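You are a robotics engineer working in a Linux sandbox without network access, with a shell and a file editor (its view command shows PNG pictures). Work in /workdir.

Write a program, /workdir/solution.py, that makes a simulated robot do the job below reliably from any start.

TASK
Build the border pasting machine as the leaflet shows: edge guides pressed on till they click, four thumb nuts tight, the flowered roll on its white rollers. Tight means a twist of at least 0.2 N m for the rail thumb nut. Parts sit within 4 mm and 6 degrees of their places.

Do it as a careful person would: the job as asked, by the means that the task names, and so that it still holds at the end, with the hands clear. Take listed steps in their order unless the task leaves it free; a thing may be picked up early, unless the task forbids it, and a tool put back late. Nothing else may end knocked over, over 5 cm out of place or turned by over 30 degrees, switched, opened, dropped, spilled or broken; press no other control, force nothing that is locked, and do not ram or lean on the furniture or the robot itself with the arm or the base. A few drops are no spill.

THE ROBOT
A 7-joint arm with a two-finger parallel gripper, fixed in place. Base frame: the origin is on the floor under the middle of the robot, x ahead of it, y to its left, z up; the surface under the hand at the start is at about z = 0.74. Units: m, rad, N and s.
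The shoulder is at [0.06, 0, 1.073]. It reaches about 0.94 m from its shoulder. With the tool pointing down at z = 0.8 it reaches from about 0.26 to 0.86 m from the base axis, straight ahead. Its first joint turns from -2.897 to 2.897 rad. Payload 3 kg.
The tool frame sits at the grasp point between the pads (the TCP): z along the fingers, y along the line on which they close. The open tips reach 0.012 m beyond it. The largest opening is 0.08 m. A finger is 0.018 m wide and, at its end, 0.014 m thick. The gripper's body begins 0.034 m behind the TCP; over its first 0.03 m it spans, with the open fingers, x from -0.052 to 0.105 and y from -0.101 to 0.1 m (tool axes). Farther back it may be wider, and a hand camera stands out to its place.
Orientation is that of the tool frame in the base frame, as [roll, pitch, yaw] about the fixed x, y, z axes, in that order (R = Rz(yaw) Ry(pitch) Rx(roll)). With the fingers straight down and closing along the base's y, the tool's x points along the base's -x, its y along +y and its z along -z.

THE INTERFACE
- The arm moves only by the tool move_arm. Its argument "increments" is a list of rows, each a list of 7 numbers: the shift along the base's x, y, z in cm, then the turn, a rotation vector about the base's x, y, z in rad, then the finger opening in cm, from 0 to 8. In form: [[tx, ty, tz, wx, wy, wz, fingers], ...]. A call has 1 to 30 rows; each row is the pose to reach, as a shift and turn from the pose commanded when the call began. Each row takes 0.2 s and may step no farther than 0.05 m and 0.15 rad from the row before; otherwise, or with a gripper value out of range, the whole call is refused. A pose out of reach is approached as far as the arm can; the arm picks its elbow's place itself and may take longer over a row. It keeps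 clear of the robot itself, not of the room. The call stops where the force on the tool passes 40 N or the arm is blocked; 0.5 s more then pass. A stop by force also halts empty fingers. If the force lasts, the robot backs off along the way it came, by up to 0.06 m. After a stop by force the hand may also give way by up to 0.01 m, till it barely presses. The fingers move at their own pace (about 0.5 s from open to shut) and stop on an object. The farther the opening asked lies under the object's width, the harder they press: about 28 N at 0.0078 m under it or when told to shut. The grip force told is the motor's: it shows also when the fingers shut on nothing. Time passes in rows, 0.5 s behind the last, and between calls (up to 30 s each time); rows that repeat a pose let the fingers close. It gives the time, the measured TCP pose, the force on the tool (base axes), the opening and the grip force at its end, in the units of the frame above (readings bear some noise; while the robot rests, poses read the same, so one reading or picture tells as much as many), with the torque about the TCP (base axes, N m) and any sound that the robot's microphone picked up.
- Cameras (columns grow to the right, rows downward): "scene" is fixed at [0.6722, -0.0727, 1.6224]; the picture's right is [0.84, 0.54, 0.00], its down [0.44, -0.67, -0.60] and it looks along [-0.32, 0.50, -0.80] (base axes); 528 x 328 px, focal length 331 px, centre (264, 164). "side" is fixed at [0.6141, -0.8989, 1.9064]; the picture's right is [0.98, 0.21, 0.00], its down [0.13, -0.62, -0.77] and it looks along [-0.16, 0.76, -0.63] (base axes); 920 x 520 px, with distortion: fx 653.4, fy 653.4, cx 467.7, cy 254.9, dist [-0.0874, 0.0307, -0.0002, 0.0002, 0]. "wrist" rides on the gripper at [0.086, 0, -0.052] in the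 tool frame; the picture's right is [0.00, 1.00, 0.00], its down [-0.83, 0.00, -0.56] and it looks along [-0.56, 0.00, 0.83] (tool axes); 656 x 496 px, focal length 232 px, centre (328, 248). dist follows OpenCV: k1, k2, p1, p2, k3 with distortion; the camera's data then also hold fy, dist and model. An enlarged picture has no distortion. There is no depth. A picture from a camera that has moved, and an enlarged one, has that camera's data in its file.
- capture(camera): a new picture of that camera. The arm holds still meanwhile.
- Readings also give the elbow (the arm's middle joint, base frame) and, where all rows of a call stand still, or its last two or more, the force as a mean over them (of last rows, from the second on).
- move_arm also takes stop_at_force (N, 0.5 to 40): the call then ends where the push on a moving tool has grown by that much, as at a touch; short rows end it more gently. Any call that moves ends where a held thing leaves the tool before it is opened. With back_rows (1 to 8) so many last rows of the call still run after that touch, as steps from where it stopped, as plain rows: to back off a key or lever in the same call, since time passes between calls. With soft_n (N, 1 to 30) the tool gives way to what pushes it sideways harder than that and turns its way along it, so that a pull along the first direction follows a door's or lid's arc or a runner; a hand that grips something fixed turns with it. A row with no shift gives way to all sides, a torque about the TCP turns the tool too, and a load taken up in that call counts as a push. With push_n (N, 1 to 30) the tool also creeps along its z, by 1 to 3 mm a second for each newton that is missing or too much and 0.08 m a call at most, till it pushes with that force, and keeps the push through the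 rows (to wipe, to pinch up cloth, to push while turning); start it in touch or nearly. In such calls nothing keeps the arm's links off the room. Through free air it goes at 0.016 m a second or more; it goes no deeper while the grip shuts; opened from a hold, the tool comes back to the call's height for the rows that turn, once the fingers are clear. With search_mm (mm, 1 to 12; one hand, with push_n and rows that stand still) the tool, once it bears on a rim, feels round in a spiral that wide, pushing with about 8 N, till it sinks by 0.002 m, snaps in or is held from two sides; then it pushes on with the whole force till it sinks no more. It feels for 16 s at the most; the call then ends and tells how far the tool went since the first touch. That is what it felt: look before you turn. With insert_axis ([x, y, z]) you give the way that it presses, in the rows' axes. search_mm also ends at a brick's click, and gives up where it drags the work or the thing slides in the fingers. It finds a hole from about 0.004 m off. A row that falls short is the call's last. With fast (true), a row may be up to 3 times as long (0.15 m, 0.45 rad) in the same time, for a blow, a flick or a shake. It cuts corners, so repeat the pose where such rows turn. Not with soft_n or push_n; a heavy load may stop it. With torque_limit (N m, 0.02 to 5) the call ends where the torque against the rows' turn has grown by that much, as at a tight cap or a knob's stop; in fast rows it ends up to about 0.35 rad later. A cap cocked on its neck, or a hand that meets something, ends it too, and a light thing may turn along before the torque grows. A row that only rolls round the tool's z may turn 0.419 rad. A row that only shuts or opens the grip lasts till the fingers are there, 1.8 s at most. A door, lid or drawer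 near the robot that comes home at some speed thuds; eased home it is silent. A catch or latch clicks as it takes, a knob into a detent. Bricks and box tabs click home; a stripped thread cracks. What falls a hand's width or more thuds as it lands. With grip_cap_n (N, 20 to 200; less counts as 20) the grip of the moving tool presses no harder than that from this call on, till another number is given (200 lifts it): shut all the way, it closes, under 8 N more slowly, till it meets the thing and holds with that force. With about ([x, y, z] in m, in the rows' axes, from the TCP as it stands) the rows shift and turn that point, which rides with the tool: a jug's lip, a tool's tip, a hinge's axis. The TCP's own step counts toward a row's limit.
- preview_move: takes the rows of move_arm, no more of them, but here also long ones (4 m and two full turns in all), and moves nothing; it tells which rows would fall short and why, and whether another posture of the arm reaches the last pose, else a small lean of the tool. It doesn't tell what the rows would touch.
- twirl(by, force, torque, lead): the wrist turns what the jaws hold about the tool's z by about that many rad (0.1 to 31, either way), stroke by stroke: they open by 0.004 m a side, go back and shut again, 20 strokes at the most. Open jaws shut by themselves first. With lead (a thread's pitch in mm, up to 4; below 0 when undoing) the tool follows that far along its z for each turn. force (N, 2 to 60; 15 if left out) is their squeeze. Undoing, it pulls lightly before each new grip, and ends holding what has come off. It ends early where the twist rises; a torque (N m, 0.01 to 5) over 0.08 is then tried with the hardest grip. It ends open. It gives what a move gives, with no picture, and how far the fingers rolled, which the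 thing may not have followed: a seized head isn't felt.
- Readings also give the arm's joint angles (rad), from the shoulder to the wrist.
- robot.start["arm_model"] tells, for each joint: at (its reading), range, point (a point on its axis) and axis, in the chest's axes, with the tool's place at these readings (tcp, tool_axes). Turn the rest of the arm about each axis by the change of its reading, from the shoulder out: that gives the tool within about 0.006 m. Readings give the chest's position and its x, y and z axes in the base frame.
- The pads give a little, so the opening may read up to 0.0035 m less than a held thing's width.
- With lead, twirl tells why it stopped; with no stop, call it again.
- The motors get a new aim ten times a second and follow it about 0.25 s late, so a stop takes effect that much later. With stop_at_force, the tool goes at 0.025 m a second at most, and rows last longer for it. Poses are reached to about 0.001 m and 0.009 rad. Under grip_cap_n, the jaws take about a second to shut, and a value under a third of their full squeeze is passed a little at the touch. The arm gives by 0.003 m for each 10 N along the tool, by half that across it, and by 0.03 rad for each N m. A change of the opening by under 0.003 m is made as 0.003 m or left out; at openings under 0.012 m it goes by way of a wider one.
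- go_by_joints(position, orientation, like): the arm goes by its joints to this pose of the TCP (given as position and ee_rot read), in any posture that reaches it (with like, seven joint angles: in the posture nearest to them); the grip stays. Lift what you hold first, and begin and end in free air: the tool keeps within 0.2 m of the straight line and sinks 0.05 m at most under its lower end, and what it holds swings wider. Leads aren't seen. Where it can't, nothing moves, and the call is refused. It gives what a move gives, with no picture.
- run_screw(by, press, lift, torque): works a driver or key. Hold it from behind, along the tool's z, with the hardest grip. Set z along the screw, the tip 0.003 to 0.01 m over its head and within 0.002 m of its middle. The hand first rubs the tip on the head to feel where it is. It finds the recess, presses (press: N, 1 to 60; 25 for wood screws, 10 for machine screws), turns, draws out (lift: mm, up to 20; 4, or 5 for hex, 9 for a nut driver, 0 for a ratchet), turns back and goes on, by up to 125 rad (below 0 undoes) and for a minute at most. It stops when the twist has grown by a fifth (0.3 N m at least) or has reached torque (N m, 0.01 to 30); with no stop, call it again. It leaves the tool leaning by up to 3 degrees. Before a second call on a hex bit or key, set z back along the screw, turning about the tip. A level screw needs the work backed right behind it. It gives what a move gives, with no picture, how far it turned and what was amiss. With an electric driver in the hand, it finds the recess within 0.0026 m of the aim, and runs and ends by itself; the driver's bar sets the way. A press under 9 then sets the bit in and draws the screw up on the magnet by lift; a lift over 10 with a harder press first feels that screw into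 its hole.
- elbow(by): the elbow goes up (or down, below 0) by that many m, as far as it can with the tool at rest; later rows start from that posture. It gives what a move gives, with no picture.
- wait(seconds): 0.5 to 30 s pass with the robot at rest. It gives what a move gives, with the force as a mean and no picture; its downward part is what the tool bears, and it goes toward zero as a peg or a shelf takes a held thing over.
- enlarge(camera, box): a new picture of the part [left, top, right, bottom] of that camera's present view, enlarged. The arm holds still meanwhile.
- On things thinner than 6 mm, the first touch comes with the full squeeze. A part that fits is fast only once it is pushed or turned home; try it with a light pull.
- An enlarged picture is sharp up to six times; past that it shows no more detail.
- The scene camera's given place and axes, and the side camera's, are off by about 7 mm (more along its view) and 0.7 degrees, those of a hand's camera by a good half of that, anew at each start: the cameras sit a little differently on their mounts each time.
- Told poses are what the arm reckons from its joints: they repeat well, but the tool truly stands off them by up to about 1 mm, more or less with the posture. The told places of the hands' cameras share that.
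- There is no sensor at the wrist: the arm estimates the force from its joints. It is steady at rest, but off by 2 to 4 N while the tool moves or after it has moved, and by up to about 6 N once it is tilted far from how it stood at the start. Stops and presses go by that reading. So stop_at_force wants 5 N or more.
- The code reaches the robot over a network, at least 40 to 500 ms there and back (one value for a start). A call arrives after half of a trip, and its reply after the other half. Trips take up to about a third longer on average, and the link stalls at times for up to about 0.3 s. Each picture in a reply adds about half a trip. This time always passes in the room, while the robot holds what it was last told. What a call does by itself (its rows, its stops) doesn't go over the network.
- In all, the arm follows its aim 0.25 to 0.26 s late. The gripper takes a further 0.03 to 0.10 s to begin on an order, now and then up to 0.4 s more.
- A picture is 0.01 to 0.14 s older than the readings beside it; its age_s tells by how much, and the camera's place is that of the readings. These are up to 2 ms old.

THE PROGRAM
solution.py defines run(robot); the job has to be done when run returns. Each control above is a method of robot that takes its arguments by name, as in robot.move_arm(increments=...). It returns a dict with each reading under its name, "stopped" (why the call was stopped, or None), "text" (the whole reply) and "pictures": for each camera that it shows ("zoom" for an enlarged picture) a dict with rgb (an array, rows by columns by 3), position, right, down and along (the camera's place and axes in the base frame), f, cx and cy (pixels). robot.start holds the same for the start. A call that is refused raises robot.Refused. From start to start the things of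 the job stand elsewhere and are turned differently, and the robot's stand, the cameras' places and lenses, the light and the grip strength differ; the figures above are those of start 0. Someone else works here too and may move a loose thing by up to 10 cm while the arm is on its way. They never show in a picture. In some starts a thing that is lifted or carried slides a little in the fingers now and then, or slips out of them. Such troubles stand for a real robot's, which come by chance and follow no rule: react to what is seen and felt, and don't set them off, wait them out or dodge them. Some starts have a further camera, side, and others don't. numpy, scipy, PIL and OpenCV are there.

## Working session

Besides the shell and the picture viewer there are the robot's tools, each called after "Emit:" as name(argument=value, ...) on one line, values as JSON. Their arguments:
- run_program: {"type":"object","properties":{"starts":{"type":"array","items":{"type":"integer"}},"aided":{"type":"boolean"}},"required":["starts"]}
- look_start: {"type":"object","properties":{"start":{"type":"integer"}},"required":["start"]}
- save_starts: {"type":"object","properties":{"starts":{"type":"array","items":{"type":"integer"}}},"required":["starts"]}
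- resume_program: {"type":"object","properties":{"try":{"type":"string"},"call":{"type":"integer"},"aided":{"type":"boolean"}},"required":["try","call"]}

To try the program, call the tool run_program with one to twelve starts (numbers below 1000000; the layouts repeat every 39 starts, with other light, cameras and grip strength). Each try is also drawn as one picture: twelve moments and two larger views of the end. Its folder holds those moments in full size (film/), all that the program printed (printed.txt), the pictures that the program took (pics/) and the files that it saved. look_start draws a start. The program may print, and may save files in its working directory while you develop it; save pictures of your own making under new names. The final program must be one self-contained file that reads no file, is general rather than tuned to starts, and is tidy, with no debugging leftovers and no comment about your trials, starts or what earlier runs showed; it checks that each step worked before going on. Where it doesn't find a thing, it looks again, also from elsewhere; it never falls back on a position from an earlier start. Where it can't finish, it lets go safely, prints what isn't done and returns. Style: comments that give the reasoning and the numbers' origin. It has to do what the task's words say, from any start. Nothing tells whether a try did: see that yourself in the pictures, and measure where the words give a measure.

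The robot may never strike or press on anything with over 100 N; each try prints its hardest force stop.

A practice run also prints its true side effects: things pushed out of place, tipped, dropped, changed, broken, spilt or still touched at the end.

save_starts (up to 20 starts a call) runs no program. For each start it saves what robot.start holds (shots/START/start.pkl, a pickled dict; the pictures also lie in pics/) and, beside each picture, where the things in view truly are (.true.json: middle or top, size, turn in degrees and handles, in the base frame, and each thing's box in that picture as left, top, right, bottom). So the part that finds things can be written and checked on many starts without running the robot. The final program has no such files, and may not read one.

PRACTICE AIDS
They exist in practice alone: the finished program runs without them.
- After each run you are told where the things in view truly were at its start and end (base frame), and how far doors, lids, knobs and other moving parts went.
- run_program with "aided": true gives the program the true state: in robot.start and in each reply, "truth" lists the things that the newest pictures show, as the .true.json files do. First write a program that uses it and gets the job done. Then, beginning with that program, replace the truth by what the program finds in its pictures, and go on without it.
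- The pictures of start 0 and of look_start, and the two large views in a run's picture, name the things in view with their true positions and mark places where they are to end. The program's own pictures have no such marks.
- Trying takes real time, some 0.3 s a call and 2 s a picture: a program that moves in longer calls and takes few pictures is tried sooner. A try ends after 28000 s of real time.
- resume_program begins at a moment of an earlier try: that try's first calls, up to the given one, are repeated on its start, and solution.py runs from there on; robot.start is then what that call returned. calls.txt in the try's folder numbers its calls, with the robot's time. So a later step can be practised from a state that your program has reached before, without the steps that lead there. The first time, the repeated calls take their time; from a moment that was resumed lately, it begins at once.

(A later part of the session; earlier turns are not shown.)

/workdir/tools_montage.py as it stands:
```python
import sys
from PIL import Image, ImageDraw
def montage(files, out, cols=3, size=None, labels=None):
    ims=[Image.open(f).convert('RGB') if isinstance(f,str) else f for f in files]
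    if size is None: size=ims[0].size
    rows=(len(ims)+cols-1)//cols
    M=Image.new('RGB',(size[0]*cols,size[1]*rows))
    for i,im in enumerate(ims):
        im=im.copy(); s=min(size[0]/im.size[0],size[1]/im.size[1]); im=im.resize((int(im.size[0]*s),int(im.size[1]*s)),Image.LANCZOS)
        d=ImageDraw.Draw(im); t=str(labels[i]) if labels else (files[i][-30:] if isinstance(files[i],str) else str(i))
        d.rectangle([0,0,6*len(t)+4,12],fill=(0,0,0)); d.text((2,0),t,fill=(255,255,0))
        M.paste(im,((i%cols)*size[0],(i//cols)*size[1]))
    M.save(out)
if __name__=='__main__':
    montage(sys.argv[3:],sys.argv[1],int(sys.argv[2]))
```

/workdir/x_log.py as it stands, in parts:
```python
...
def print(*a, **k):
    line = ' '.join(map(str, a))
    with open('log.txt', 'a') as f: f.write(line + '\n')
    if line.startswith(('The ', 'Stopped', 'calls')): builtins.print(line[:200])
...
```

View /workdir/runs/047_start92/film.png

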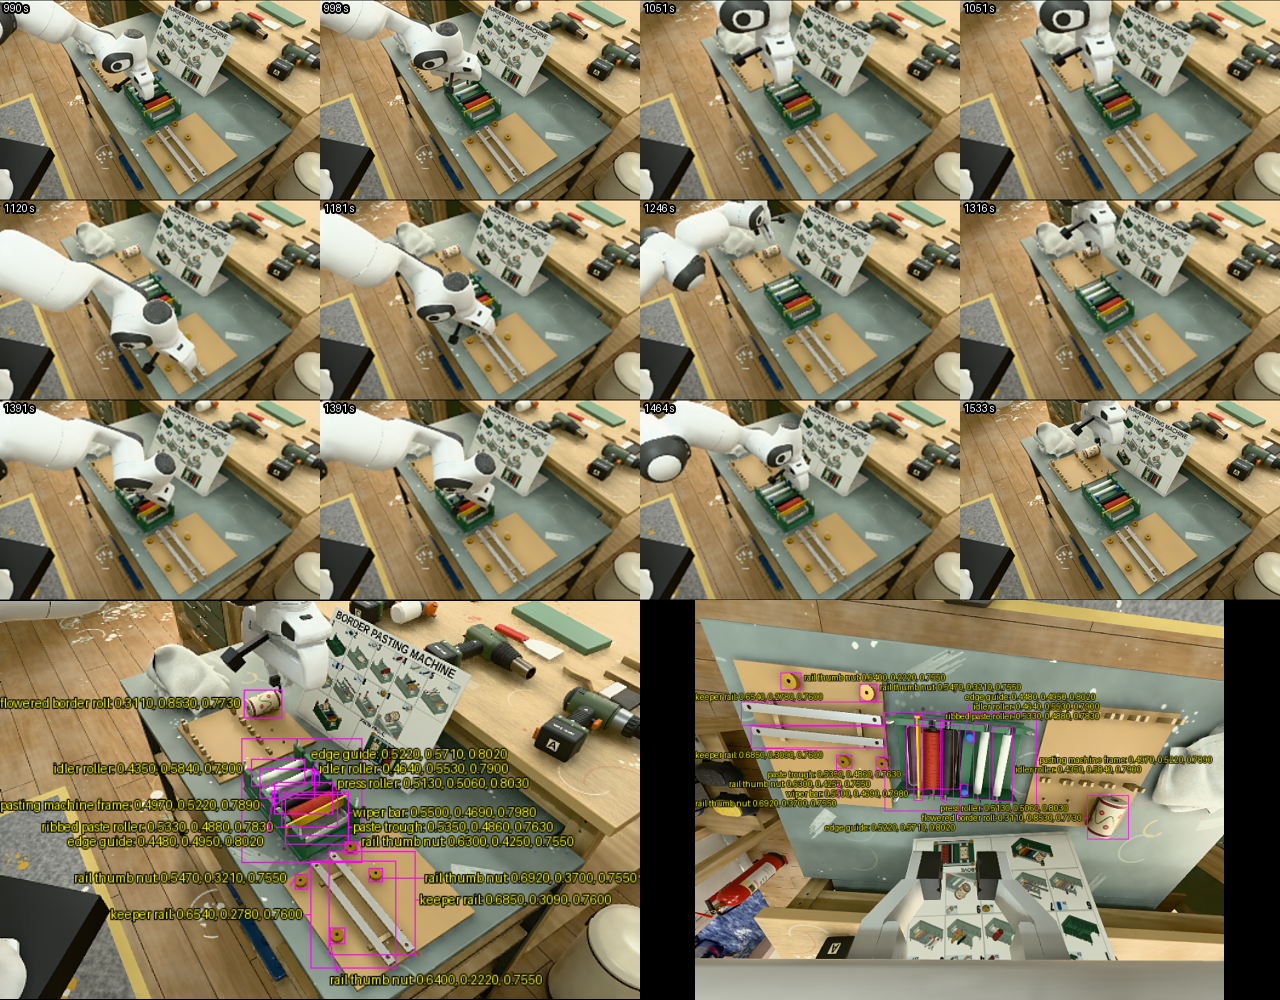

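```bash
cd /workdir && cp solution.py sol_048.py && python -c "import solution; print('imports')" && diff sol_045.py solution.py; grep -n "open(\|pickle\|truth" solution.py
```

```text
imports
2204a2205,2206
>     slid = 0 * Z  # how far the frame has been moved out of a part's way
> 
2208,2212c2210
<     def way_nearer(self):
<         """A free slide of the frame that brings all its studs 15 mm within reach, if they aren't in reach."""
<         studs = apply(self.frame, STUDS)
<         excess = self.distance_out(studs).max() - FARTHEST
<         inward = self.arm.azimuth(studs[self.distance_out(studs).argmax()]) + np.pi
---
>     def slides_freely(self, slide):
2215,2219c2213
<         for turn in np.array([0, 20, -20, 40, -40, 55, -55]) * DEG if excess > 0 else ():
<             slide = toward(inward + turn) * (excess + 15) / np.cos(turn)
<             if all(gaps(foot + share * slide, things).min() > 2 for share in (0.25, 0.5, 0.75, 1)):
<                 return slide
<         return None
---
>         return all(gaps(foot + share * slide, things).min() > 2 for share in (0.25, 0.5, 0.75, 1))
2221,2225c2215,2219
<     def draw_frame_near(self):
<         """A nut can only be turned from straight above, so the frame is drawn up by a wall if need be."""
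<         arm, things, slide, self.daring = self.arm, self.things(), self.way_nearer(), 0.0
<         holds = [self.hold((FRAME, self.frame), self.frame @ tool, grip.width, (4, 2.5), things)
<                  for grip in WALL_GRIPS for tool in grip.comings] if slide is not None else []
---
>     def slide_frame(self, slide):
>         """Take the frame by a wall and slide it over the bench. Gives how far it has gone."""
>         arm, was = self.arm, self.frame
>         holds = [self.hold((FRAME, self.frame), self.frame @ tool, grip.width, (4, 2.5), self.things())
>                  for grip in WALL_GRIPS for tool in grip.comings]
2237a2232,2271
>         return (self.frame - was)[:3, 3] * (1, 1, 0)
> 
>     def draw_frame_near(self):
>         """A nut can only be turned from straight above, so studs that are too far out for that are
>         brought 15 mm within reach."""
>         studs, self.daring = apply(self.frame, STUDS), 0.0
>         excess = self.distance_out(studs).max() - FARTHEST
>         inward = self.arm.azimuth(studs[self.distance_out(studs).argmax()]) + np.pi
>         for turn in np.array([0, 20, -20, 40, -40, 55, -55]) * DEG if excess > 0 else ():
>             slide = toward(inward + turn) * (excess + 15) / np.cos(turn)
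>             if self.slides_freely(slide):
>                 self.slide_frame(slide)
>                 break
> 
>     def slide_frame_aside(self, kind, seat):
>         """The last resort: slide the frame away from a part beside it that the hand has no room at."""
>         was, self.daring = self.frame, 0.0
>         parts = [part for part in self.loose(kind) if not self.in_frame(part.pose[:3, 3])]
>         for length, way, part in itertools.product((45, 70), (-Y, Y, -X, X), parts):
>             slide = length * was[:3, :3] @ way
>             if (self.slides_freely(slide) and np.linalg.norm(self.slid + slide) < 100
>                     and self.distance_out(apply(was, STUDS) + slide).max() < FARTHEST):
>                 self.frame = shifted(was, slide)
>                 helps = self.takeable(part, self.things(part)) and self.plan(part, seat)
>                 self.frame = was
>                 if helps:
>                     self.slid = self.slid + self.slide_frame(slide)
>                     return
>         raise Trouble(f'no {kind.name} was found that the fingers can get at')
> 
>     def slide_frame_back(self):
>         """Nothing is to end out of its place, so a slide aside is undone once it has served."""
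>         for _ in range(2):
>             if np.linalg.norm(self.slid) > 8 and self.slides_freely(-self.slid):
>                 try:
>                     self.daring = 0.0
>                     self.slid = self.slid + self.slide_frame(-self.slid)
>                 except Trouble as trouble:
>                     print(f'frame: {trouble}')
>                     self.get_clear()
2241c2275
<         part's next move. One that is in the hand or has fallen into the frame goes first."""
---
>         part's next move, if any. One that is in the hand or has fallen into the frame goes first."""
2258c2292
<         raise Trouble(f'no {kind.name} was found that the fingers can get at')
---
>         return None, None
2346c2380,2382
<                 if move.grip is None:
---
>                 if move is None:
>                     self.slide_frame_aside(kind, seat)
>                 elif move.grip is None:
2379a2416
>             job.slide_frame_back()
2380a2418,2419
>         if np.linalg.norm(job.slid) > 20:
>             print('The frame could not be put back where it stood.')
```

Emit:
run_program(starts=[118,120,181,112,115,102])

```text
start 118: the program ran to its end; ended at 2791 s after 1133 calls; force stops 0; side effects: none; picture: runs/048_start118/film.png
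truly, at the start (base frame, m): pasting machine frame middle [0.586, 0.485, 0.789], turned -42.0 degrees; ribbed paste roller middle [0.243, 0.686, 0.776], turned -45.0 degrees; press roller middle [0.284, 0.645, 0.764], turned -45.0 degrees; idler roller middle [0.318, 0.611, 0.762], turned -45.0 degrees; idler roller middle [0.35, 0.579, 0.762], turned -45.0 degrees; wiper bar middle [0.384, 0.545, 0.764], turned -45.0 degrees; flowered border roll middle [0.372, 0.762, 0.773], turned -45.0 degrees; paste trough middle [0.854, 0.291, 0.76], turned 9.0 degrees; keeper rail middle [0.72, 0.2, 0.76], turned -45.0 degrees; keeper rail middle [0.75, 0.23, 0.76], turned -45.0 degrees; edge guide middle [0.423, 0.546, 0.755], turned 52.0 degrees; edge guide middle [0.3, 0.789, 0.755], turned 129.0 degrees; rail thumb nut middle [0.604, 0.2, 0.751], turned -82.0 degrees; rail thumb nut middle [0.559, 0.242, 0.747], turned 38.0 degrees; rail thumb nut middle [0.695, 0.138, 0.755], turned -9.0 degrees; rail thumb nut middle [0.751, 0.358, 0.755], turned 133.0 degrees
truly, at the end (base frame, m): pasting machine frame middle [0.566, 0.47, 0.789], turned -41.0 degrees; ribbed paste roller middle [0.604, 0.437, 0.783], turned -41.0 degrees; press roller middle [0.584, 0.455, 0.803], turned -41.0 degrees; idler roller middle [0.532, 0.5, 0.79], turned -41.0 degrees; idler roller middle [0.499, 0.528, 0.79], turned -41.0 degrees; wiper bar middle [0.624, 0.42, 0.798], turned 139.0 degrees; flowered border roll middle [0.515, 0.514, 0.815], turned -41.0 degrees; paste trough middle [0.606, 0.436, 0.763], turned 139.0 degrees; keeper rail middle [0.52, 0.418, 0.819], turned -41.0 degrees; keeper rail middle [0.612, 0.523, 0.819], turned -41.0 degrees; edge guide middle [0.519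, 0.44, 0.802], turned 67.0 degrees; edge guide middle [0.588, 0.521, 0.802], turned 75.0 degrees; rail thumb nut middle [0.699, 0.447, 0.83], turned -39.0 degrees; rail thumb nut middle [0.608, 0.341, 0.83], turned 68.0 degrees; rail thumb nut middle [0.524, 0.599, 0.83], turned 39.0 degrees; rail thumb nut middle [0.432, 0.493, 0.83], turned 168.0 degrees
wiper: the arm was held up on its way (stopped in row 5: the held thing left the tool; the commanded pose is now the measured one)
edge guide: the edge guide is not where it was
edge guide: the edge guide could not be reached by the fingers
edge guide: the edge guide could not be reached by the fingers
The machine is built.

start 120: the program ran to its end; ended at 2671 s after 979 calls; force stops 0; side effects: none; picture: runs/048_start120/film.png
truly, at the start (base frame, m): pasting machine frame middle [0.462, 0.499, 0.789], turned -46.0 degrees; ribbed paste roller middle [0.135, 0.741, 0.776], turned -46.0 degrees; press roller middle [0.176, 0.699, 0.764], turned -46.0 degrees; idler roller middle [0.209, 0.665, 0.762], turned -46.0 degrees; idler roller middle [0.241, 0.632, 0.762], turned -46.0 degrees; wiper bar middle [0.274, 0.597, 0.764], turned -46.0 degrees; flowered border roll middle [0.266, 0.815, 0.773], turned -46.0 degrees; paste trough middle [0.793, 0.3, 0.76], turned -139.0 degrees; keeper rail middle [0.633, 0.229, 0.76], turned -43.0 degrees; keeper rail middle [0.663, 0.26, 0.76], turned -43.0 degrees; edge guide middle [0.326, 0.795, 0.755], turned 77.0 degrees; edge guide middle [0.343, 0.739, 0.755], turned -95.0 degrees; rail thumb nut middle [0.493, 0.263, 0.755], turned 129.0 degrees; rail thumb nut middle [0.577, 0.213, 0.755], turned -43.0 degrees; rail thumb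 nut middle [0.604, 0.407, 0.753], turned -135.0 degrees; rail thumb nut middle [0.668, 0.315, 0.755], turned 64.0 degrees
truly, at the end (base frame, m): pasting machine frame middle [0.461, 0.499, 0.789], turned -46.0 degrees; ribbed paste roller middle [0.496, 0.463, 0.783], turned -46.0 degrees; press roller middle [0.477, 0.482, 0.803], turned -46.0 degrees; idler roller middle [0.4, 0.563, 0.79], turned -46.0 degrees; idler roller middle [0.43, 0.532, 0.79], turned -46.0 degrees; wiper bar middle [0.515, 0.445, 0.798], turned 134.0 degrees; flowered border roll middle [0.415, 0.547, 0.815], turned -46.0 degrees; paste trough middle [0.498, 0.462, 0.763], turned -45.0 degrees; keeper rail middle [0.411, 0.45, 0.819], turned -46.0 degrees; keeper rail middle [0.511, 0.548, 0.819], turned -46.0 degrees; edge guide middle [0.488, 0.547, 0.802], turned -62.0 degrees; edge guide middle [0.412, 0.473, 0.802], turned 139.0 degrees; rail thumb nut middle [0.492, 0.367, 0.83], turned 124.0 degrees; rail thumb nut middle [0.43, 0.631, 0.83], turned -7.0 degrees; rail thumb nut middle [0.592, 0.465, 0.83], turned -145.0 degrees; rail thumb nut middle [0.33, 0.533, 0.83], turned 112.0 degrees
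edge guide: the edge guide is not where it was
The machine is built.

start 181: the program ran to its end; ended at 2273 s after 970 calls; force stops 0; side effects: none; picture: runs/048_start181/film.png
truly, at the start (base frame, m): pasting machine frame middle [0.483, 0.362, 0.789], turned -43.0 degrees; ribbed paste roller middle [0.172, 0.627, 0.776], turned -51.0 degrees; press roller middle [0.208, 0.582, 0.764], turned -51.0 degrees; idler roller middle [0.238, 0.544, 0.762], turned -51.0 degrees; idler roller middle [0.266, 0.508, 0.762], turned -51.0 degrees; wiper bar middle [0.427, 0.562, 0.761], turned 150.0 degrees; flowered border roll middle [0.309, 0.688, 0.773], turned -51.0 degrees; paste trough middle [0.814, 0.189, 0.76], turned 55.0 degrees; keeper rail middle [0.661, 0.123, 0.76], turned -43.0 degrees; keeper rail middle [0.69, 0.155, 0.76], turned -43.0 degrees; edge guide middle [0.341, 0.414, 0.747], turned 122.0 degrees; edge guide middle [0.418, 0.675, 0.748], turned 60.0 degrees; rail thumb nut middle [0.675, 0.35, 0.753], turned 49.0 degrees; rail thumb nut middle [0.717, 0.267, 0.755], turned 57.0 degrees; rail thumb nut middle [0.567, 0.094, 0.749], turned -169.0 degrees; rail thumb nut middle [0.682, 0.212, 0.755], turned -123.0 degrees
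truly, at the end (base frame, m): pasting machine frame middle [0.482, 0.361, 0.789], turned -43.0 degrees; ribbed paste roller middle [0.519, 0.328, 0.783], turned -43.0 degrees; press roller middle [0.499, 0.346, 0.803], turned -43.0 degrees; idler roller middle [0.418, 0.422, 0.79], turned -43.0 degrees; idler roller middle [0.449, 0.393, 0.79], turned -43.0 degrees; wiper bar middle [0.538, 0.31, 0.798], turned 137.0 degrees; flowered border roll middle [0.433, 0.408, 0.815], turned -43.0 degrees; paste trough middle [0.52, 0.326, 0.763], turned 137.0 degrees; keeper rail middle [0.53, 0.412, 0.819], turned -43.0 degrees; keeper rail middle [0.434, 0.31, 0.819], turned -43.0 degrees; edge guide middle [0.507, 0.411, 0.802], turned 99.0 degrees; edge guide middle [0.434, 0.334, 0.802], turned 79.0 degrees; rail thumb nut middle [0.615, 0.333, 0.83], turned -5.0 degrees; rail thumb nut middle [0.445, 0.492, 0.83], turned 104.0 degrees; rail thumb nut middle [0.519, 0.231, 0.83], turned -128.0 degrees; rail thumb nut middle [0.349, 0.39, 0.83], turned -64.0 degrees
The machine is built.

start 112: the program ran to its end; ended at 2196 s after 953 calls; force stops 0; side effects: none; picture: runs/048_start112/film.png
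truly, at the start (base frame, m): pasting machine frame middle [0.491, 0.498, 0.789], turned -137.0 degrees; ribbed paste roller middle [0.149, 0.745, 0.776], turned -47.0 degrees; press roller middle [0.188, 0.702, 0.764], turned -47.0 degrees; idler roller middle [0.221, 0.667, 0.762], turned -47.0 degrees; idler roller middle [0.252, 0.633, 0.762], turned -47.0 degrees; wiper bar middle [0.284, 0.598, 0.764], turned -47.0 degrees; flowered border roll middle [0.281, 0.815, 0.773], turned -47.0 degrees; paste trough middle [0.755, 0.28, 0.76], turned -138.0 degrees; keeper rail middle [0.611, 0.229, 0.76], turned -46.0 degrees; keeper rail middle [0.642, 0.258, 0.76], turned -46.0 degrees; edge guide middle [0.376, 0.725, 0.755], turned 11.0 degrees; edge guide middle [0.41, 0.733, 0.755], turned 158.0 degrees; rail thumb nut middle [0.644, 0.434, 0.755], turned 91.0 degrees; rail thumb nut middle [0.492, 0.29, 0.755], turned 86.0 degrees; rail thumb nut middle [0.684, 0.469, 0.747], turned 0.0 degrees; rail thumb nut middle [0.675, 0.338, 0.755], turned -36.0 degrees
truly, at the end (base frame, m): pasting machine frame middle [0.49, 0.497, 0.789], turned -137.0 degrees; ribbed paste roller middle [0.453, 0.463, 0.783], turned 43.0 degrees; press roller middle [0.473, 0.481, 0.803], turned 43.0 degrees; idler roller middle [0.554, 0.558, 0.79], turned 43.0 degrees; idler roller middle [0.524, 0.529, 0.79], turned 43.0 degrees; wiper bar middle [0.434, 0.446, 0.798], turned 43.0 degrees; flowered border roll middle [0.539, 0.544, 0.815], turned 43.0 degrees; paste trough middle [0.453, 0.461, 0.763], turned 43.0 degrees; keeper rail middle [0.442, 0.548, 0.819], turned -137.0 degrees; keeper rail middle [0.538, 0.446, 0.819], turned -137.0 degrees; edge guide middle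 [0.465, 0.547, 0.802], turned 29.0 degrees; edge guide middle [0.538, 0.469, 0.802], turned 28.0 degrees; rail thumb nut middle [0.357, 0.469, 0.83], turned 69.0 degrees; rail thumb nut middle [0.622, 0.525, 0.83], turned 54.0 degrees; rail thumb nut middle [0.453, 0.367, 0.83], turned 144.0 degrees; rail thumb nut middle [0.527, 0.628, 0.83], turned -64.0 degrees
white roller: the arm was held up on its way (stopped in row 4: the held thing left the tool; the commanded pose is now the measured one)
The machine is built.

start 115: the program ran to its end; ended at 2494 s after 1120 calls; force stops 0; side effects: none; picture: runs/048_start115/film.png
truly, at the start (base frame, m): pasting machine frame middle [0.305, 0.438, 0.789], turned 49.0 degrees; ribbed paste roller middle [-0.004, 0.651, 0.776], turned -45.0 degrees; press roller middle [0.037, 0.61, 0.764], turned -45.0 degrees; idler roller middle [0.071, 0.576, 0.762], turned -45.0 degrees; idler roller middle [0.103, 0.543, 0.762], turned -45.0 degrees; wiper bar middle [0.137, 0.509, 0.764], turned -45.0 degrees; flowered border roll middle [0.125, 0.726, 0.773], turned -45.0 degrees; paste trough middle [0.628, 0.25, 0.76], turned 154.0 degrees; keeper rail middle [0.486, 0.171, 0.76], turned -34.0 degrees; keeper rail middle [0.51, 0.206, 0.76], turned -34.0 degrees; edge guide middle [0.248, 0.702, 0.747], turned 29.0 degrees; edge guide middle [0.264, 0.597, 0.755], turned -81.0 degrees; rail thumb nut middle [0.452, 0.3, 0.755], turned 45.0 degrees; rail thumb nut middle [0.426, 0.123, 0.755], turned 80.0 degrees; rail thumb nut middle [0.486, 0.354, 0.755], turned -72.0 degrees; rail thumb nut middle [0.329, 0.187, 0.75], turned -115.0 degrees
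truly, at the end (base frame, m): pasting machine frame middle [0.304, 0.438, 0.789], turned 49.0 degrees; ribbed paste roller middle [0.337, 0.476, 0.783], turned -131.0 degrees; press roller middle [0.32, 0.456, 0.803], turned -131.0 degrees; idler roller middle [0.246, 0.372, 0.79], turned 49.0 degrees; idler roller middle [0.275, 0.404, 0.79], turned 49.0 degrees; wiper bar middle [0.354, 0.496, 0.798], turned 49.0 degrees; flowered border roll middle [0.26, 0.388, 0.815], turned 49.0 degrees; paste trough middle [0.338, 0.478, 0.763], turned -131.0 degrees; keeper rail middle [0.358, 0.392, 0.819], turned -131.0 degrees; keeper rail middle [0.252, 0.484, 0.819], turned -131.0 degrees; edge guide middle [0.254, 0.461, 0.802], turned 105.0 degrees; edge guide middle [0.334, 0.391, 0.802], turned 142.0 degrees; rail thumb nut middle [0.281, 0.305, 0.83], turned 11.0 degrees; rail thumb nut middle [0.433, 0.48, 0.83], turned 64.0 degrees; rail thumb nut middle [0.176, 0.396, 0.83], turned -100.0 degrees; rail thumb nut middle [0.328, 0.572, 0.83], turned -125.0 degrees
thumb nut: the thumb nut cannot be set down as it now sits in the fingers
thumb nut: the thumb nut took a twist of only -0.01 N m
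The machine is built.

start 102: the program ran to its end; ended at 2212 s after 949 calls; force stops 0; side effects: none; picture: runs/048_start102/film.png
truly, at the start (base frame, m): pasting machine frame middle [0.281, 0.503, 0.789], turned -134.0 degrees; ribbed paste roller middle [-0.043, 0.695, 0.776], turned -51.0 degrees; press roller middle [-0.006, 0.65, 0.764], turned -51.0 degrees; idler roller middle [0.024, 0.613, 0.762], turned -51.0 degrees; idler roller middle [0.053, 0.577, 0.762], turned -51.0 degrees; wiper bar middle [0.222, 0.609, 0.753], turned -51.0 degrees; flowered border roll middle [0.094, 0.757, 0.773], turned -51.0 degrees; paste trough middle [0.548, 0.338, 0.76], turned -45.0 degrees; keeper rail middle [0.464, 0.225, 0.76], turned -45.0 degrees; keeper rail middle [0.495, 0.256, 0.76], turned -45.0 degrees; edge guide middle [0.05, 0.484, 0.755], turned -164.0 degrees; edge guide middle [0.034, 0.779, 0.755], turned 18.0 degrees; rail thumb nut middle [0.618, 0.271, 0.755], turned -60.0 degrees; rail thumb nut middle [0.288, 0.226, 0.747], turned 60.0 degrees; rail thumb nut middle [0.461, 0.377, 0.755], turned -104.0 degrees; rail thumb nut middle [0.471, 0.171, 0.755], turned -42.0 degrees
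truly, at the end (base frame, m): pasting machine frame middle [0.28, 0.502, 0.789], turned -133.0 degrees; ribbed paste roller middle [0.245, 0.466, 0.783], turned -133.0 degrees; press roller middle [0.264, 0.485, 0.803], turned -133.0 degrees; idler roller middle [0.311, 0.535, 0.79], turned -133.0 degrees; idler roller middle [0.34, 0.567, 0.79], turned -133.0 degrees; wiper bar middle [0.227, 0.448, 0.798], turned 47.0 degrees; flowered border roll middle [0.325, 0.551, 0.815], turned -133.0 degrees; paste trough middle [0.244, 0.466, 0.763], turned 47.0 degrees; keeper rail middle [0.331, 0.454, 0.819], turned 47.0 degrees; keeper rail middle [0.229, 0.551, 0.819], turned -133.0 degrees; edge guide middle [0.252, 0.55, 0.802], turned 105.0 degrees; edge guide middle [0.329, 0.477, 0.802], turned 118.0 degrees; rail thumb nut middle [0.309, 0.634, 0.83], turned -80.0 degrees; rail thumb nut middle [0.251, 0.37, 0.83], turned 16.0 degrees; rail thumb nut middle [0.41, 0.538, 0.83], turned -138.0 degrees; rail thumb nut middle [0.149, 0.466, 0.83], turned 8.0 degrees
rail: the arm was held up on its way (stopped in row 4: the held thing left the tool; the commanded pose is now the measured one)
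The machine is built.
```

```bash
cd /workdir && md5sum solution.py sol_048.py && cat t_end.py && head -c 900 ends043.txt; ls runs/048_start118 runs/048_start118/film
```

```text
4214e90535667634d81a80af8e0de260  solution.py
4214e90535667634d81a80af8e0de260  sol_048.py
"""python t_end.py file : end poses pasted from run_program against the seats"""
import re,sys
from core import *
N={'ribbed paste roller':PASTE,'press roller':PRESS,'idler roller':IDLER,'wiper bar':WIPER,'flowered border roll':ROLL,'paste trough':TROUGH,'keeper rail':RAIL,'edge guide':GUIDE,'rail thumb nut':NUT}
for line in open(sys.argv[1]):
    if not line.strip(): continue
    name,rest=line.split(':',1)
    it=[(n.strip(),np.array([float(x),float(y),float(z)])*1000,float(a)) for n,x,y,z,a in re.findall(r'([a-z ]+) middle \[([-\d.]+), ([-\d.]+), ([-\d.]+)\], turned ([-\d.]+)',rest)]
    fr=flat(*it[0][1][:2],BENCH,it[0][2]*DEG); worst=(0,''); wa=(0,'')
    best=None
    for turn in (0,np.pi):
        f=fr@flat(0,0,0,turn); ds=[]; used=set()
        for n,p,a in it[1:]:
            d,i=min((np.linalg.norm(apply(f@s,0*Z)-p),i) for i,(k,s) in enumerate(STEPS) if k is N[n]); used.add(i)
            ang=0 if N[n] in (NUT,GUIDE) else abs((a-it[0][2]+90)%180-90)
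            ds.append((d,ang,n))
        if best is None or max(ds)<max(best[0]): best=(ds,used)
    ds,used=best; print(name,'parts',len(ds),'seats',len(used),'worst %.1f mm'%max(ds)[0],max(ds)[2],'worst angle %.0f'%max(d[1] for d in ds))
156: pasting machine frame middle [0.292, 0.469, 0.789], turned -155.0 degrees; ribbed paste roller middle [0.247, 0.449, 0.783], turned -155.0 degrees; press roller middle [0.271, 0.46, 0.803], turned -155.0 degrees; idler roller middle [0.333, 0.489, 0.79], turned -155.0 degrees; idler roller middle [0.372, 0.507, 0.79], turned 25.0 degrees; wiper bar middle [0.223, 0.438, 0.798], turned 25.0 degrees; flowered border roll middle [0.353, 0.499, 0.815], turned 25.0 degrees; paste trough middle [0.244, 0.449, 0.763], turned -155.0 degrees; keeper rail middle [0.262, 0.533, 0.819], turned 25.0 degrees; keeper rail middle [0.322, 0.406, 0.819], turned -155.0 degrees; edge guide middle [0.284, 0.524, 0.802], turned 22.0 degrees; edge guide middle [0.329, 0.428, 0.802], turned 149.0 degrees; rail thumb nut middle [0.368, 0.582, 0.83], turned 28.0 degrees; rail thumb nut middle [0.157, 0.484, runs/048_start118:
calls.txt
film
film.png
pics
printed.txt
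solution.py

runs/048_start118/film:
00_0s.png
01_45s.png
02_129s.png
03_223s.png
04_364s.png
05_566s.png
06_873s.png
07_1120s.png
08_1391s.png
09_1718s.png
10_2226s.png
11_2791s.png
```

View /workdir/runs/048_start118/film.png

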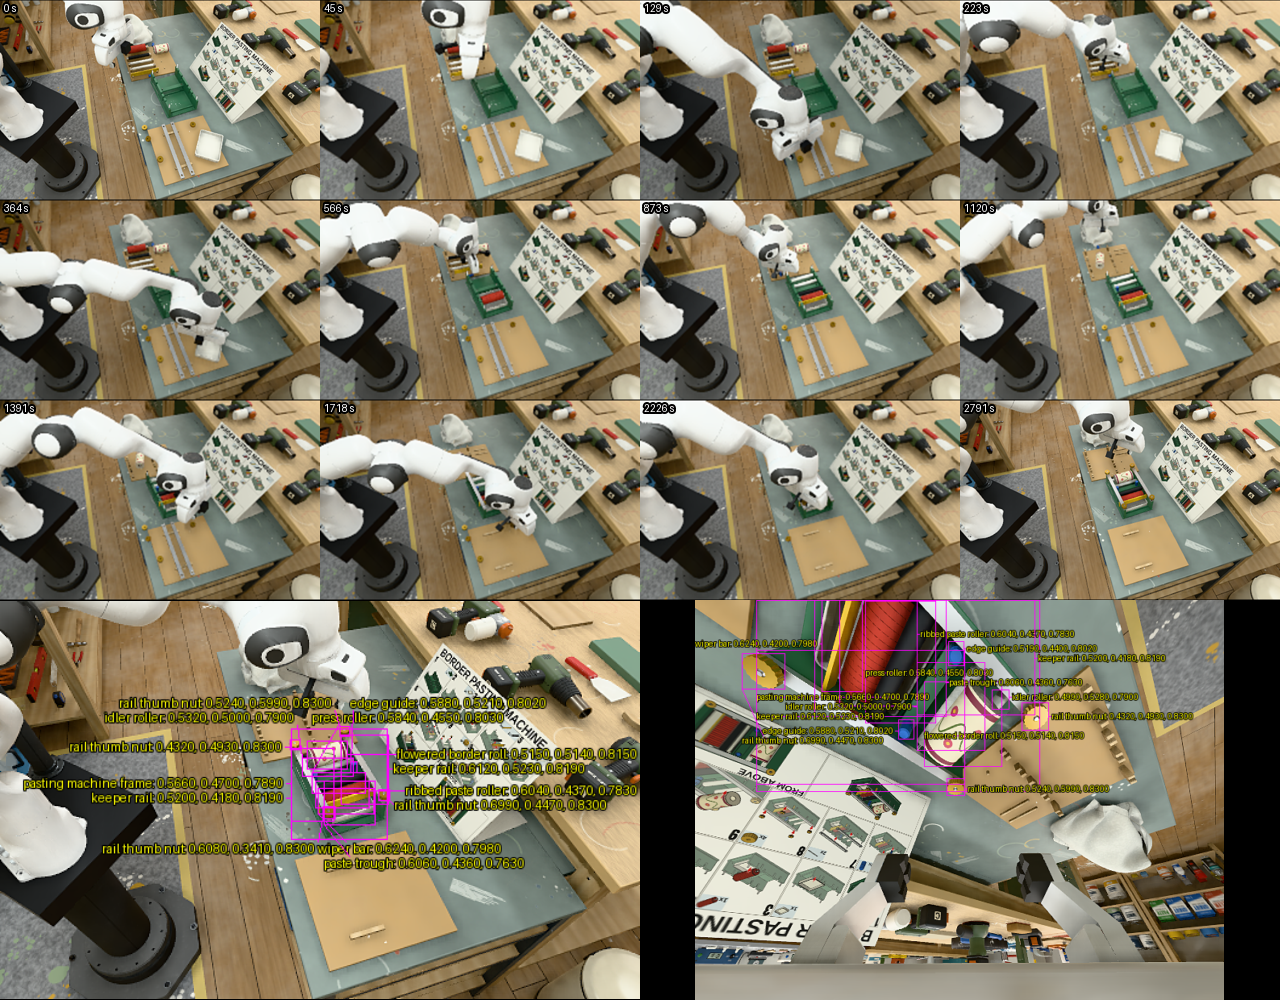

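View /workdir/runs/048_start115/film.png

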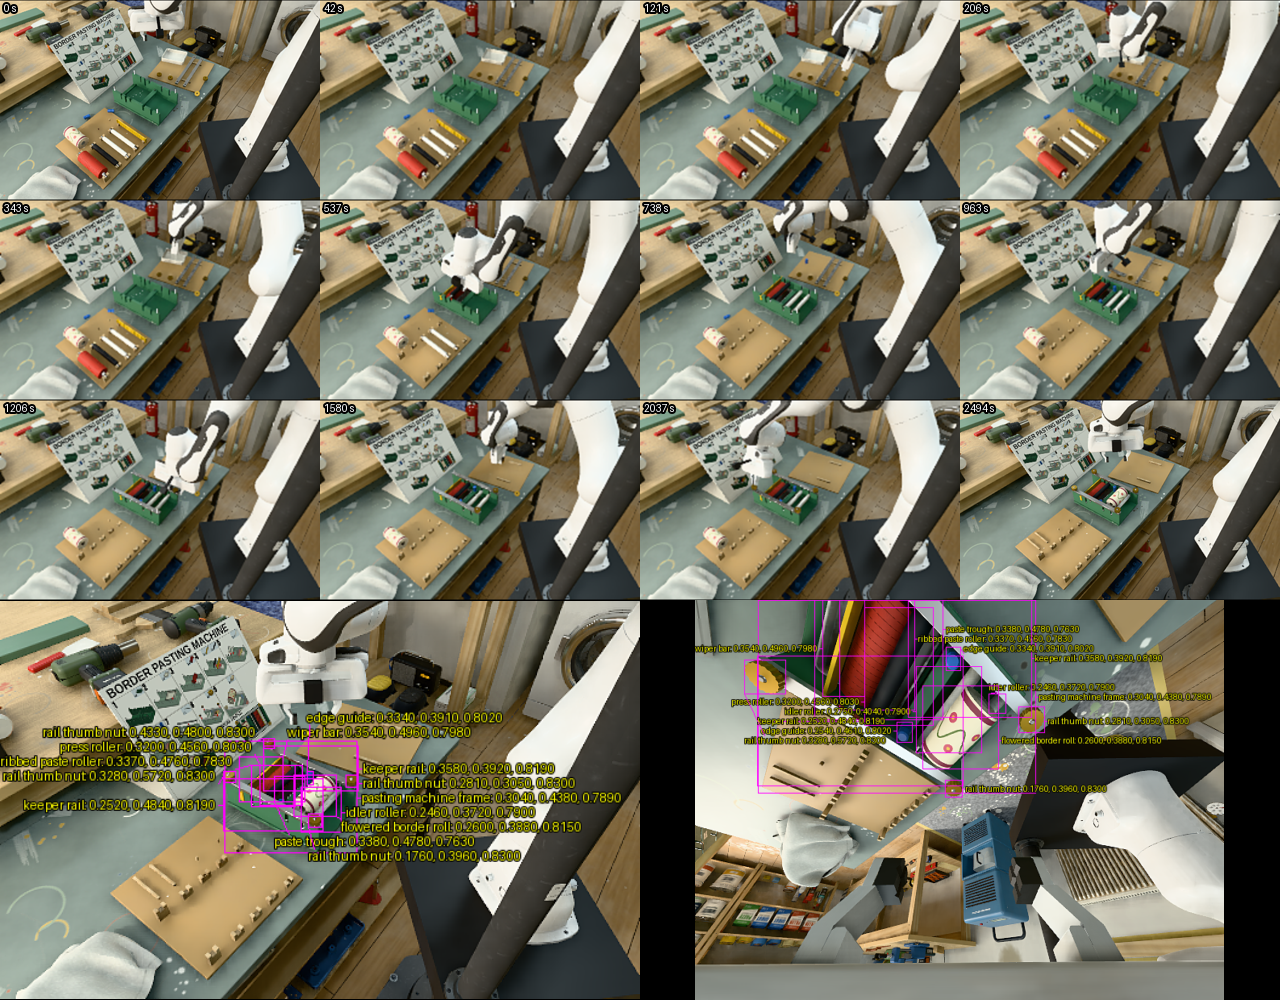

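```bash
cd /workdir && cat > ends048.txt <<'E'
118: pasting machine frame middle [0.566, 0.47, 0.789], turned -41.0 degrees; ribbed paste roller middle [0.604, 0.437, 0.783], turned -41.0 degrees; press roller middle [0.584, 0.455, 0.803], turned -41.0 degrees; idler roller middle [0.532, 0.5, 0.79], turned -41.0 degrees; idler roller middle [0.499, 0.528, 0.79], turned -41.0 degrees; wiper bar middle [0.624, 0.42, 0.798], turned 139.0 degrees; flowered border roll middle [0.515, 0.514, 0.815], turned -41.0 degrees; paste trough middle [0.606, 0.436, 0.763], turned 139.0 degrees; keeper rail middle [0.52, 0.418, 0.819], turned -41.0 degrees; keeper rail middle [0.612, 0.523, 0.819], turned -41.0 degrees; edge guide middle [0.519, 0.44, 0.802], turned 67.0 degrees; edge guide middle [0.588, 0.521, 0.802], turned 75.0 degrees; rail thumb nut middle [0.699, 0.447, 0.83], turned -39.0 degrees; rail thumb nut middle [0.608, 0.341, 0.83], turned 68.0 degrees; rail thumb nut middle [0.524, 0.599, 0.83], turned 39.0 degrees; rail thumb nut middle [0.432, 0.493, 0.83], turned 168.0 degrees
120: pasting machine frame middle [0.461, 0.499, 0.789], turned -46.0 degrees; ribbed paste roller middle [0.496, 0.463, 0.783], turned -46.0 degrees; press roller middle [0.477, 0.482, 0.803], turned -46.0 degrees; idler roller middle [0.4, 0.563, 0.79], turned -46.0 degrees; idler roller middle [0.43, 0.532, 0.79], turned -46.0 degrees; wiper bar middle [0.515, 0.445, 0.798], turned 134.0 degrees; flowered border roll middle [0.415, 0.547, 0.815], turned -46.0 degrees; paste trough middle [0.498, 0.462, 0.763], turned -45.0 degrees; keeper rail middle [0.411, 0.45, 0.819], turned -46.0 degrees; keeper rail middle [0.511, 0.548, 0.819], turned -46.0 degrees; edge guide middle [0.488, 0.547, 0.802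], turned -62.0 degrees; edge guide middle [0.412, 0.473, 0.802], turned 139.0 degrees; rail thumb nut middle [0.492, 0.367, 0.83], turned 124.0 degrees; rail thumb nut middle [0.43, 0.631, 0.83], turned -7.0 degrees; rail thumb nut middle [0.592, 0.465, 0.83], turned -145.0 degrees; rail thumb nut middle [0.33, 0.533, 0.83], turned 112.0 degrees
181: pasting machine frame middle [0.482, 0.361, 0.789], turned -43.0 degrees; ribbed paste roller middle [0.519, 0.328, 0.783], turned -43.0 degrees; press roller middle [0.499, 0.346, 0.803], turned -43.0 degrees; idler roller middle [0.418, 0.422, 0.79], turned -43.0 degrees; idler roller middle [0.449, 0.393, 0.79], turned -43.0 degrees; wiper bar middle [0.538, 0.31, 0.798], turned 137.0 degrees; flowered border roll middle [0.433, 0.408, 0.815], turned -43.0 degrees; paste trough middle [0.52, 0.326, 0.763], turned 137.0 degrees; keeper rail middle [0.53, 0.412, 0.819], turned -43.0 degrees; keeper rail middle [0.434, 0.31, 0.819], turned -43.0 degrees; edge guide middle [0.507, 0.411, 0.802], turned 99.0 degrees; edge guide middle [0.434, 0.334, 0.802], turned 79.0 degrees; rail thumb nut middle [0.615, 0.333, 0.83], turned -5.0 degrees; rail thumb nut middle [0.445, 0.492, 0.83], turned 104.0 degrees; rail thumb nut middle [0.519, 0.231, 0.83], turned -128.0 degrees; rail thumb nut middle [0.349, 0.39, 0.83], turned -64.0 degrees
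112: pasting machine frame middle [0.49, 0.497, 0.789], turned -137.0 degrees; ribbed paste roller middle [0.453, 0.463, 0.783], turned 43.0 degrees; press roller middle [0.473, 0.481, 0.803], turned 43.0 degrees; idler roller middle [0.554, 0.558, 0.79], turned 43.0 degrees; idler roller middle [0.524, 0.529, 0.79], turned 43.0 degrees; wiper bar middle [0.434, 0.446, 0.798], turned 43.0 degrees; flowered border roll middle [0.539, 0.544, 0.815], turned 43.0 degrees; paste trough middle [0.453, 0.461, 0.763], turned 43.0 degrees; keeper rail middle [0.442, 0.548, 0.819], turned -137.0 degrees; keeper rail middle [0.538, 0.446, 0.819], turned -137.0 degrees; edge guide middle [0.465, 0.547, 0.802], turned 29.0 degrees; edge guide middle [0.538, 0.469, 0.802], turned 28.0 degrees; rail thumb nut middle [0.357, 0.469, 0.83], turned 69.0 degrees; rail thumb nut middle [0.622, 0.525, 0.83], turned 54.0 degrees; rail thumb nut middle [0.453, 0.367, 0.83], turned 144.0 degrees; rail thumb nut middle [0.527, 0.628, 0.83], turned -64.0 degrees
115: pasting machine frame middle [0.304, 0.438, 0.789], turned 49.0 degrees; ribbed paste roller middle [0.337, 0.476, 0.783], turned -131.0 degrees; press roller middle [0.32, 0.456, 0.803], turned -131.0 degrees; idler roller middle [0.246, 0.372, 0.79], turned 49.0 degrees; idler roller middle [0.275, 0.404, 0.79], turned 49.0 degrees; wiper bar middle [0.354, 0.496, 0.798], turned 49.0 degrees; flowered border roll middle [0.26, 0.388, 0.815], turned 49.0 degrees; paste trough middle [0.338, 0.478, 0.763], turned -131.0 degrees; keeper rail middle [0.358, 0.392, 0.819], turned -131.0 degrees; keeper rail middle [0.252, 0.484, 0.819], turned -131.0 degrees; edge guide middle [0.254, 0.461, 0.802], turned 105.0 degrees; edge guide middle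 [0.334, 0.391, 0.802], turned 142.0 degrees; rail thumb nut middle [0.281, 0.305, 0.83], turned 11.0 degrees; rail thumb nut middle [0.433, 0.48, 0.83], turned 64.0 degrees; rail thumb nut middle [0.176, 0.396, 0.83], turned -100.0 degrees; rail thumb nut middle [0.328, 0.572, 0.83], turned -125.0 degrees
102: pasting machine frame middle [0.28, 0.502, 0.789], turned -133.0 degrees; ribbed paste roller middle [0.245, 0.466, 0.783], turned -133.0 degrees; press roller middle [0.264, 0.485, 0.803], turned -133.0 degrees; idler roller middle [0.311, 0.535, 0.79], turned -133.0 degrees; idler roller middle [0.34, 0.567, 0.79], turned -133.0 degrees; wiper bar middle [0.227, 0.448, 0.798], turned 47.0 degrees; flowered border roll middle [0.325, 0.551, 0.815], turned -133.0 degrees; paste trough middle [0.244, 0.466, 0.763], turned 47.0 degrees; keeper rail middle [0.331, 0.454, 0.819], turned 47.0 degrees; keeper rail middle [0.229, 0.551, 0.819], turned -133.0 degrees; edge guide middle [0.252, 0.55, 0.802], turned 105.0 degrees; edge guide middle [0.329, 0.477, 0.802], turned 118.0 degrees; rail thumb nut middle [0.309, 0.634, 0.83], turned -80.0 degrees; rail thumb nut middle [0.251, 0.37, 0.83], turned 16.0 degrees; rail thumb nut middle [0.41, 0.538, 0.83], turned -138.0 degrees; rail thumb nut middle [0.149, 0.466, 0.83], turned 8.0 degrees
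E
python -u t_end.py ends048.txt; grep -n twirl runs/048_start115/calls.txt | tr '\n' ';'; echo; cat plainview.py
python - <<'E'
from PIL import Image
ims=[Image.open(f'runs/048_start{s}/film.png').convert('RGB').crop((0,600,1280,1000)) for s in (120,181,112,102)]
m=Image.new('RGB',(1280,1600))
for i,im in enumerate(ims): m.paste(im,(0,400*i))
m.save('v/ends048.png')
E
for s in 105 149 88 92; do echo "== $s"; sort runs/045_start$s/printed.txt | uniq -c | cut -c1-170; done
```

```text
118 parts 15 seats 15 worst 0.9 mm paste trough worst angle 0
120 parts 15 seats 15 worst 1.4 mm wiper bar worst angle 1
181 parts 15 seats 15 worst 1.4 mm flowered border roll worst angle 0
112 parts 15 seats 15 worst 1.4 mm flowered border roll worst angle 0
115 parts 15 seats 15 worst 1.4 mm idler roller worst angle 0
102 parts 15 seats 15 worst 2.2 mm paste trough worst angle 0
571:571 1144.5 s twirl;572:572 1205.8 s twirl;573:573 1242.6 s twirl;644:644 1391.7 s twirl;645:645 1453.4 s twirl;646:646 1501.0 s twirl;744:744 1699.8 s twirl;745:745 1762.0 s twirl;746:746 1837.9 s twirl;826:826 1965.5 s twirl;865:865 2002.0 s twirl;904:904 2039.5 s twirl;943:943 2079.1 s twirl;982:982 2118.8 s twirl;1040:1040 2257.7 s twirl;1041:1041 2319.4 s twirl;1042:1042 2392.1 s twirl;
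"""python plainview.py run_dir first_pic last_pic : montage of a plain run's zoom pictures"""
import sys,glob
from PIL import Image
from tools_montage import montage
d,a,b=sys.argv[1],int(sys.argv[2]),int(sys.argv[3]); step=int(sys.argv[4]) if len(sys.argv)>4 else 1
num=lambda f:int(f.split('/')[-1].split('_')[0])
fs=[f for f in sorted(glob.glob(f'runs/{d}/pics/*_zoom.png'),key=num) if a<=num(f)<=b][::step]
cols=6 if len(fs)>16 else 4
montage([Image.open(f).convert('RGB') for f in fs],'v/m.png',cols,(1920//cols,1920//cols*496//656),[num(f) for f in fs]); print(len(fs))
== 105
      1 The machine is built.
      1 edge guide: the arm was held up on its way (stopped in row 11: the held thing left the tool; the commanded pose is now the measured one)
      1 edge guide: the arm was held up on its way (stopped in row 24: the held thing left the tool; the commanded pose is now the measured one)
      3 edge guide: the edge guide is not seen in the hand
      1 edge guide: the edge guide is not where it was
      1 thumb nut: the arm was held up on its way (stopped in row 5: the held thing left the tool; the commanded pose is now the measured one)
      1 wiper: the arm was held up on its way (stopped in row 3: the held thing left the tool; the commanded pose is now the measured one)
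      1 wiper: the wiper has slipped out of the fingers
== 149
      1 The machine is built.
      1 thumb nut: the arm was held up on its way (stopped in row 11: the held thing left the tool; the commanded pose is now the measured one)
== 88
      1 The machine is built.
      1 thumb nut: the arm was held up on its way (stopped in row 4: the held thing left the tool; the commanded pose is now the measured one)
      1 thumb nut: the thumb nut is not where it was
== 92
      1 Stopped: the edge guide could not be built in. Not built in: edge guide, rail, rail, thumb nut, thumb nut, thumb nut, thumb nut, flowered roll
     18 edge guide: no edge guide was found that the fingers can get at
      1 edge guide: the edge guide is not where it was
```

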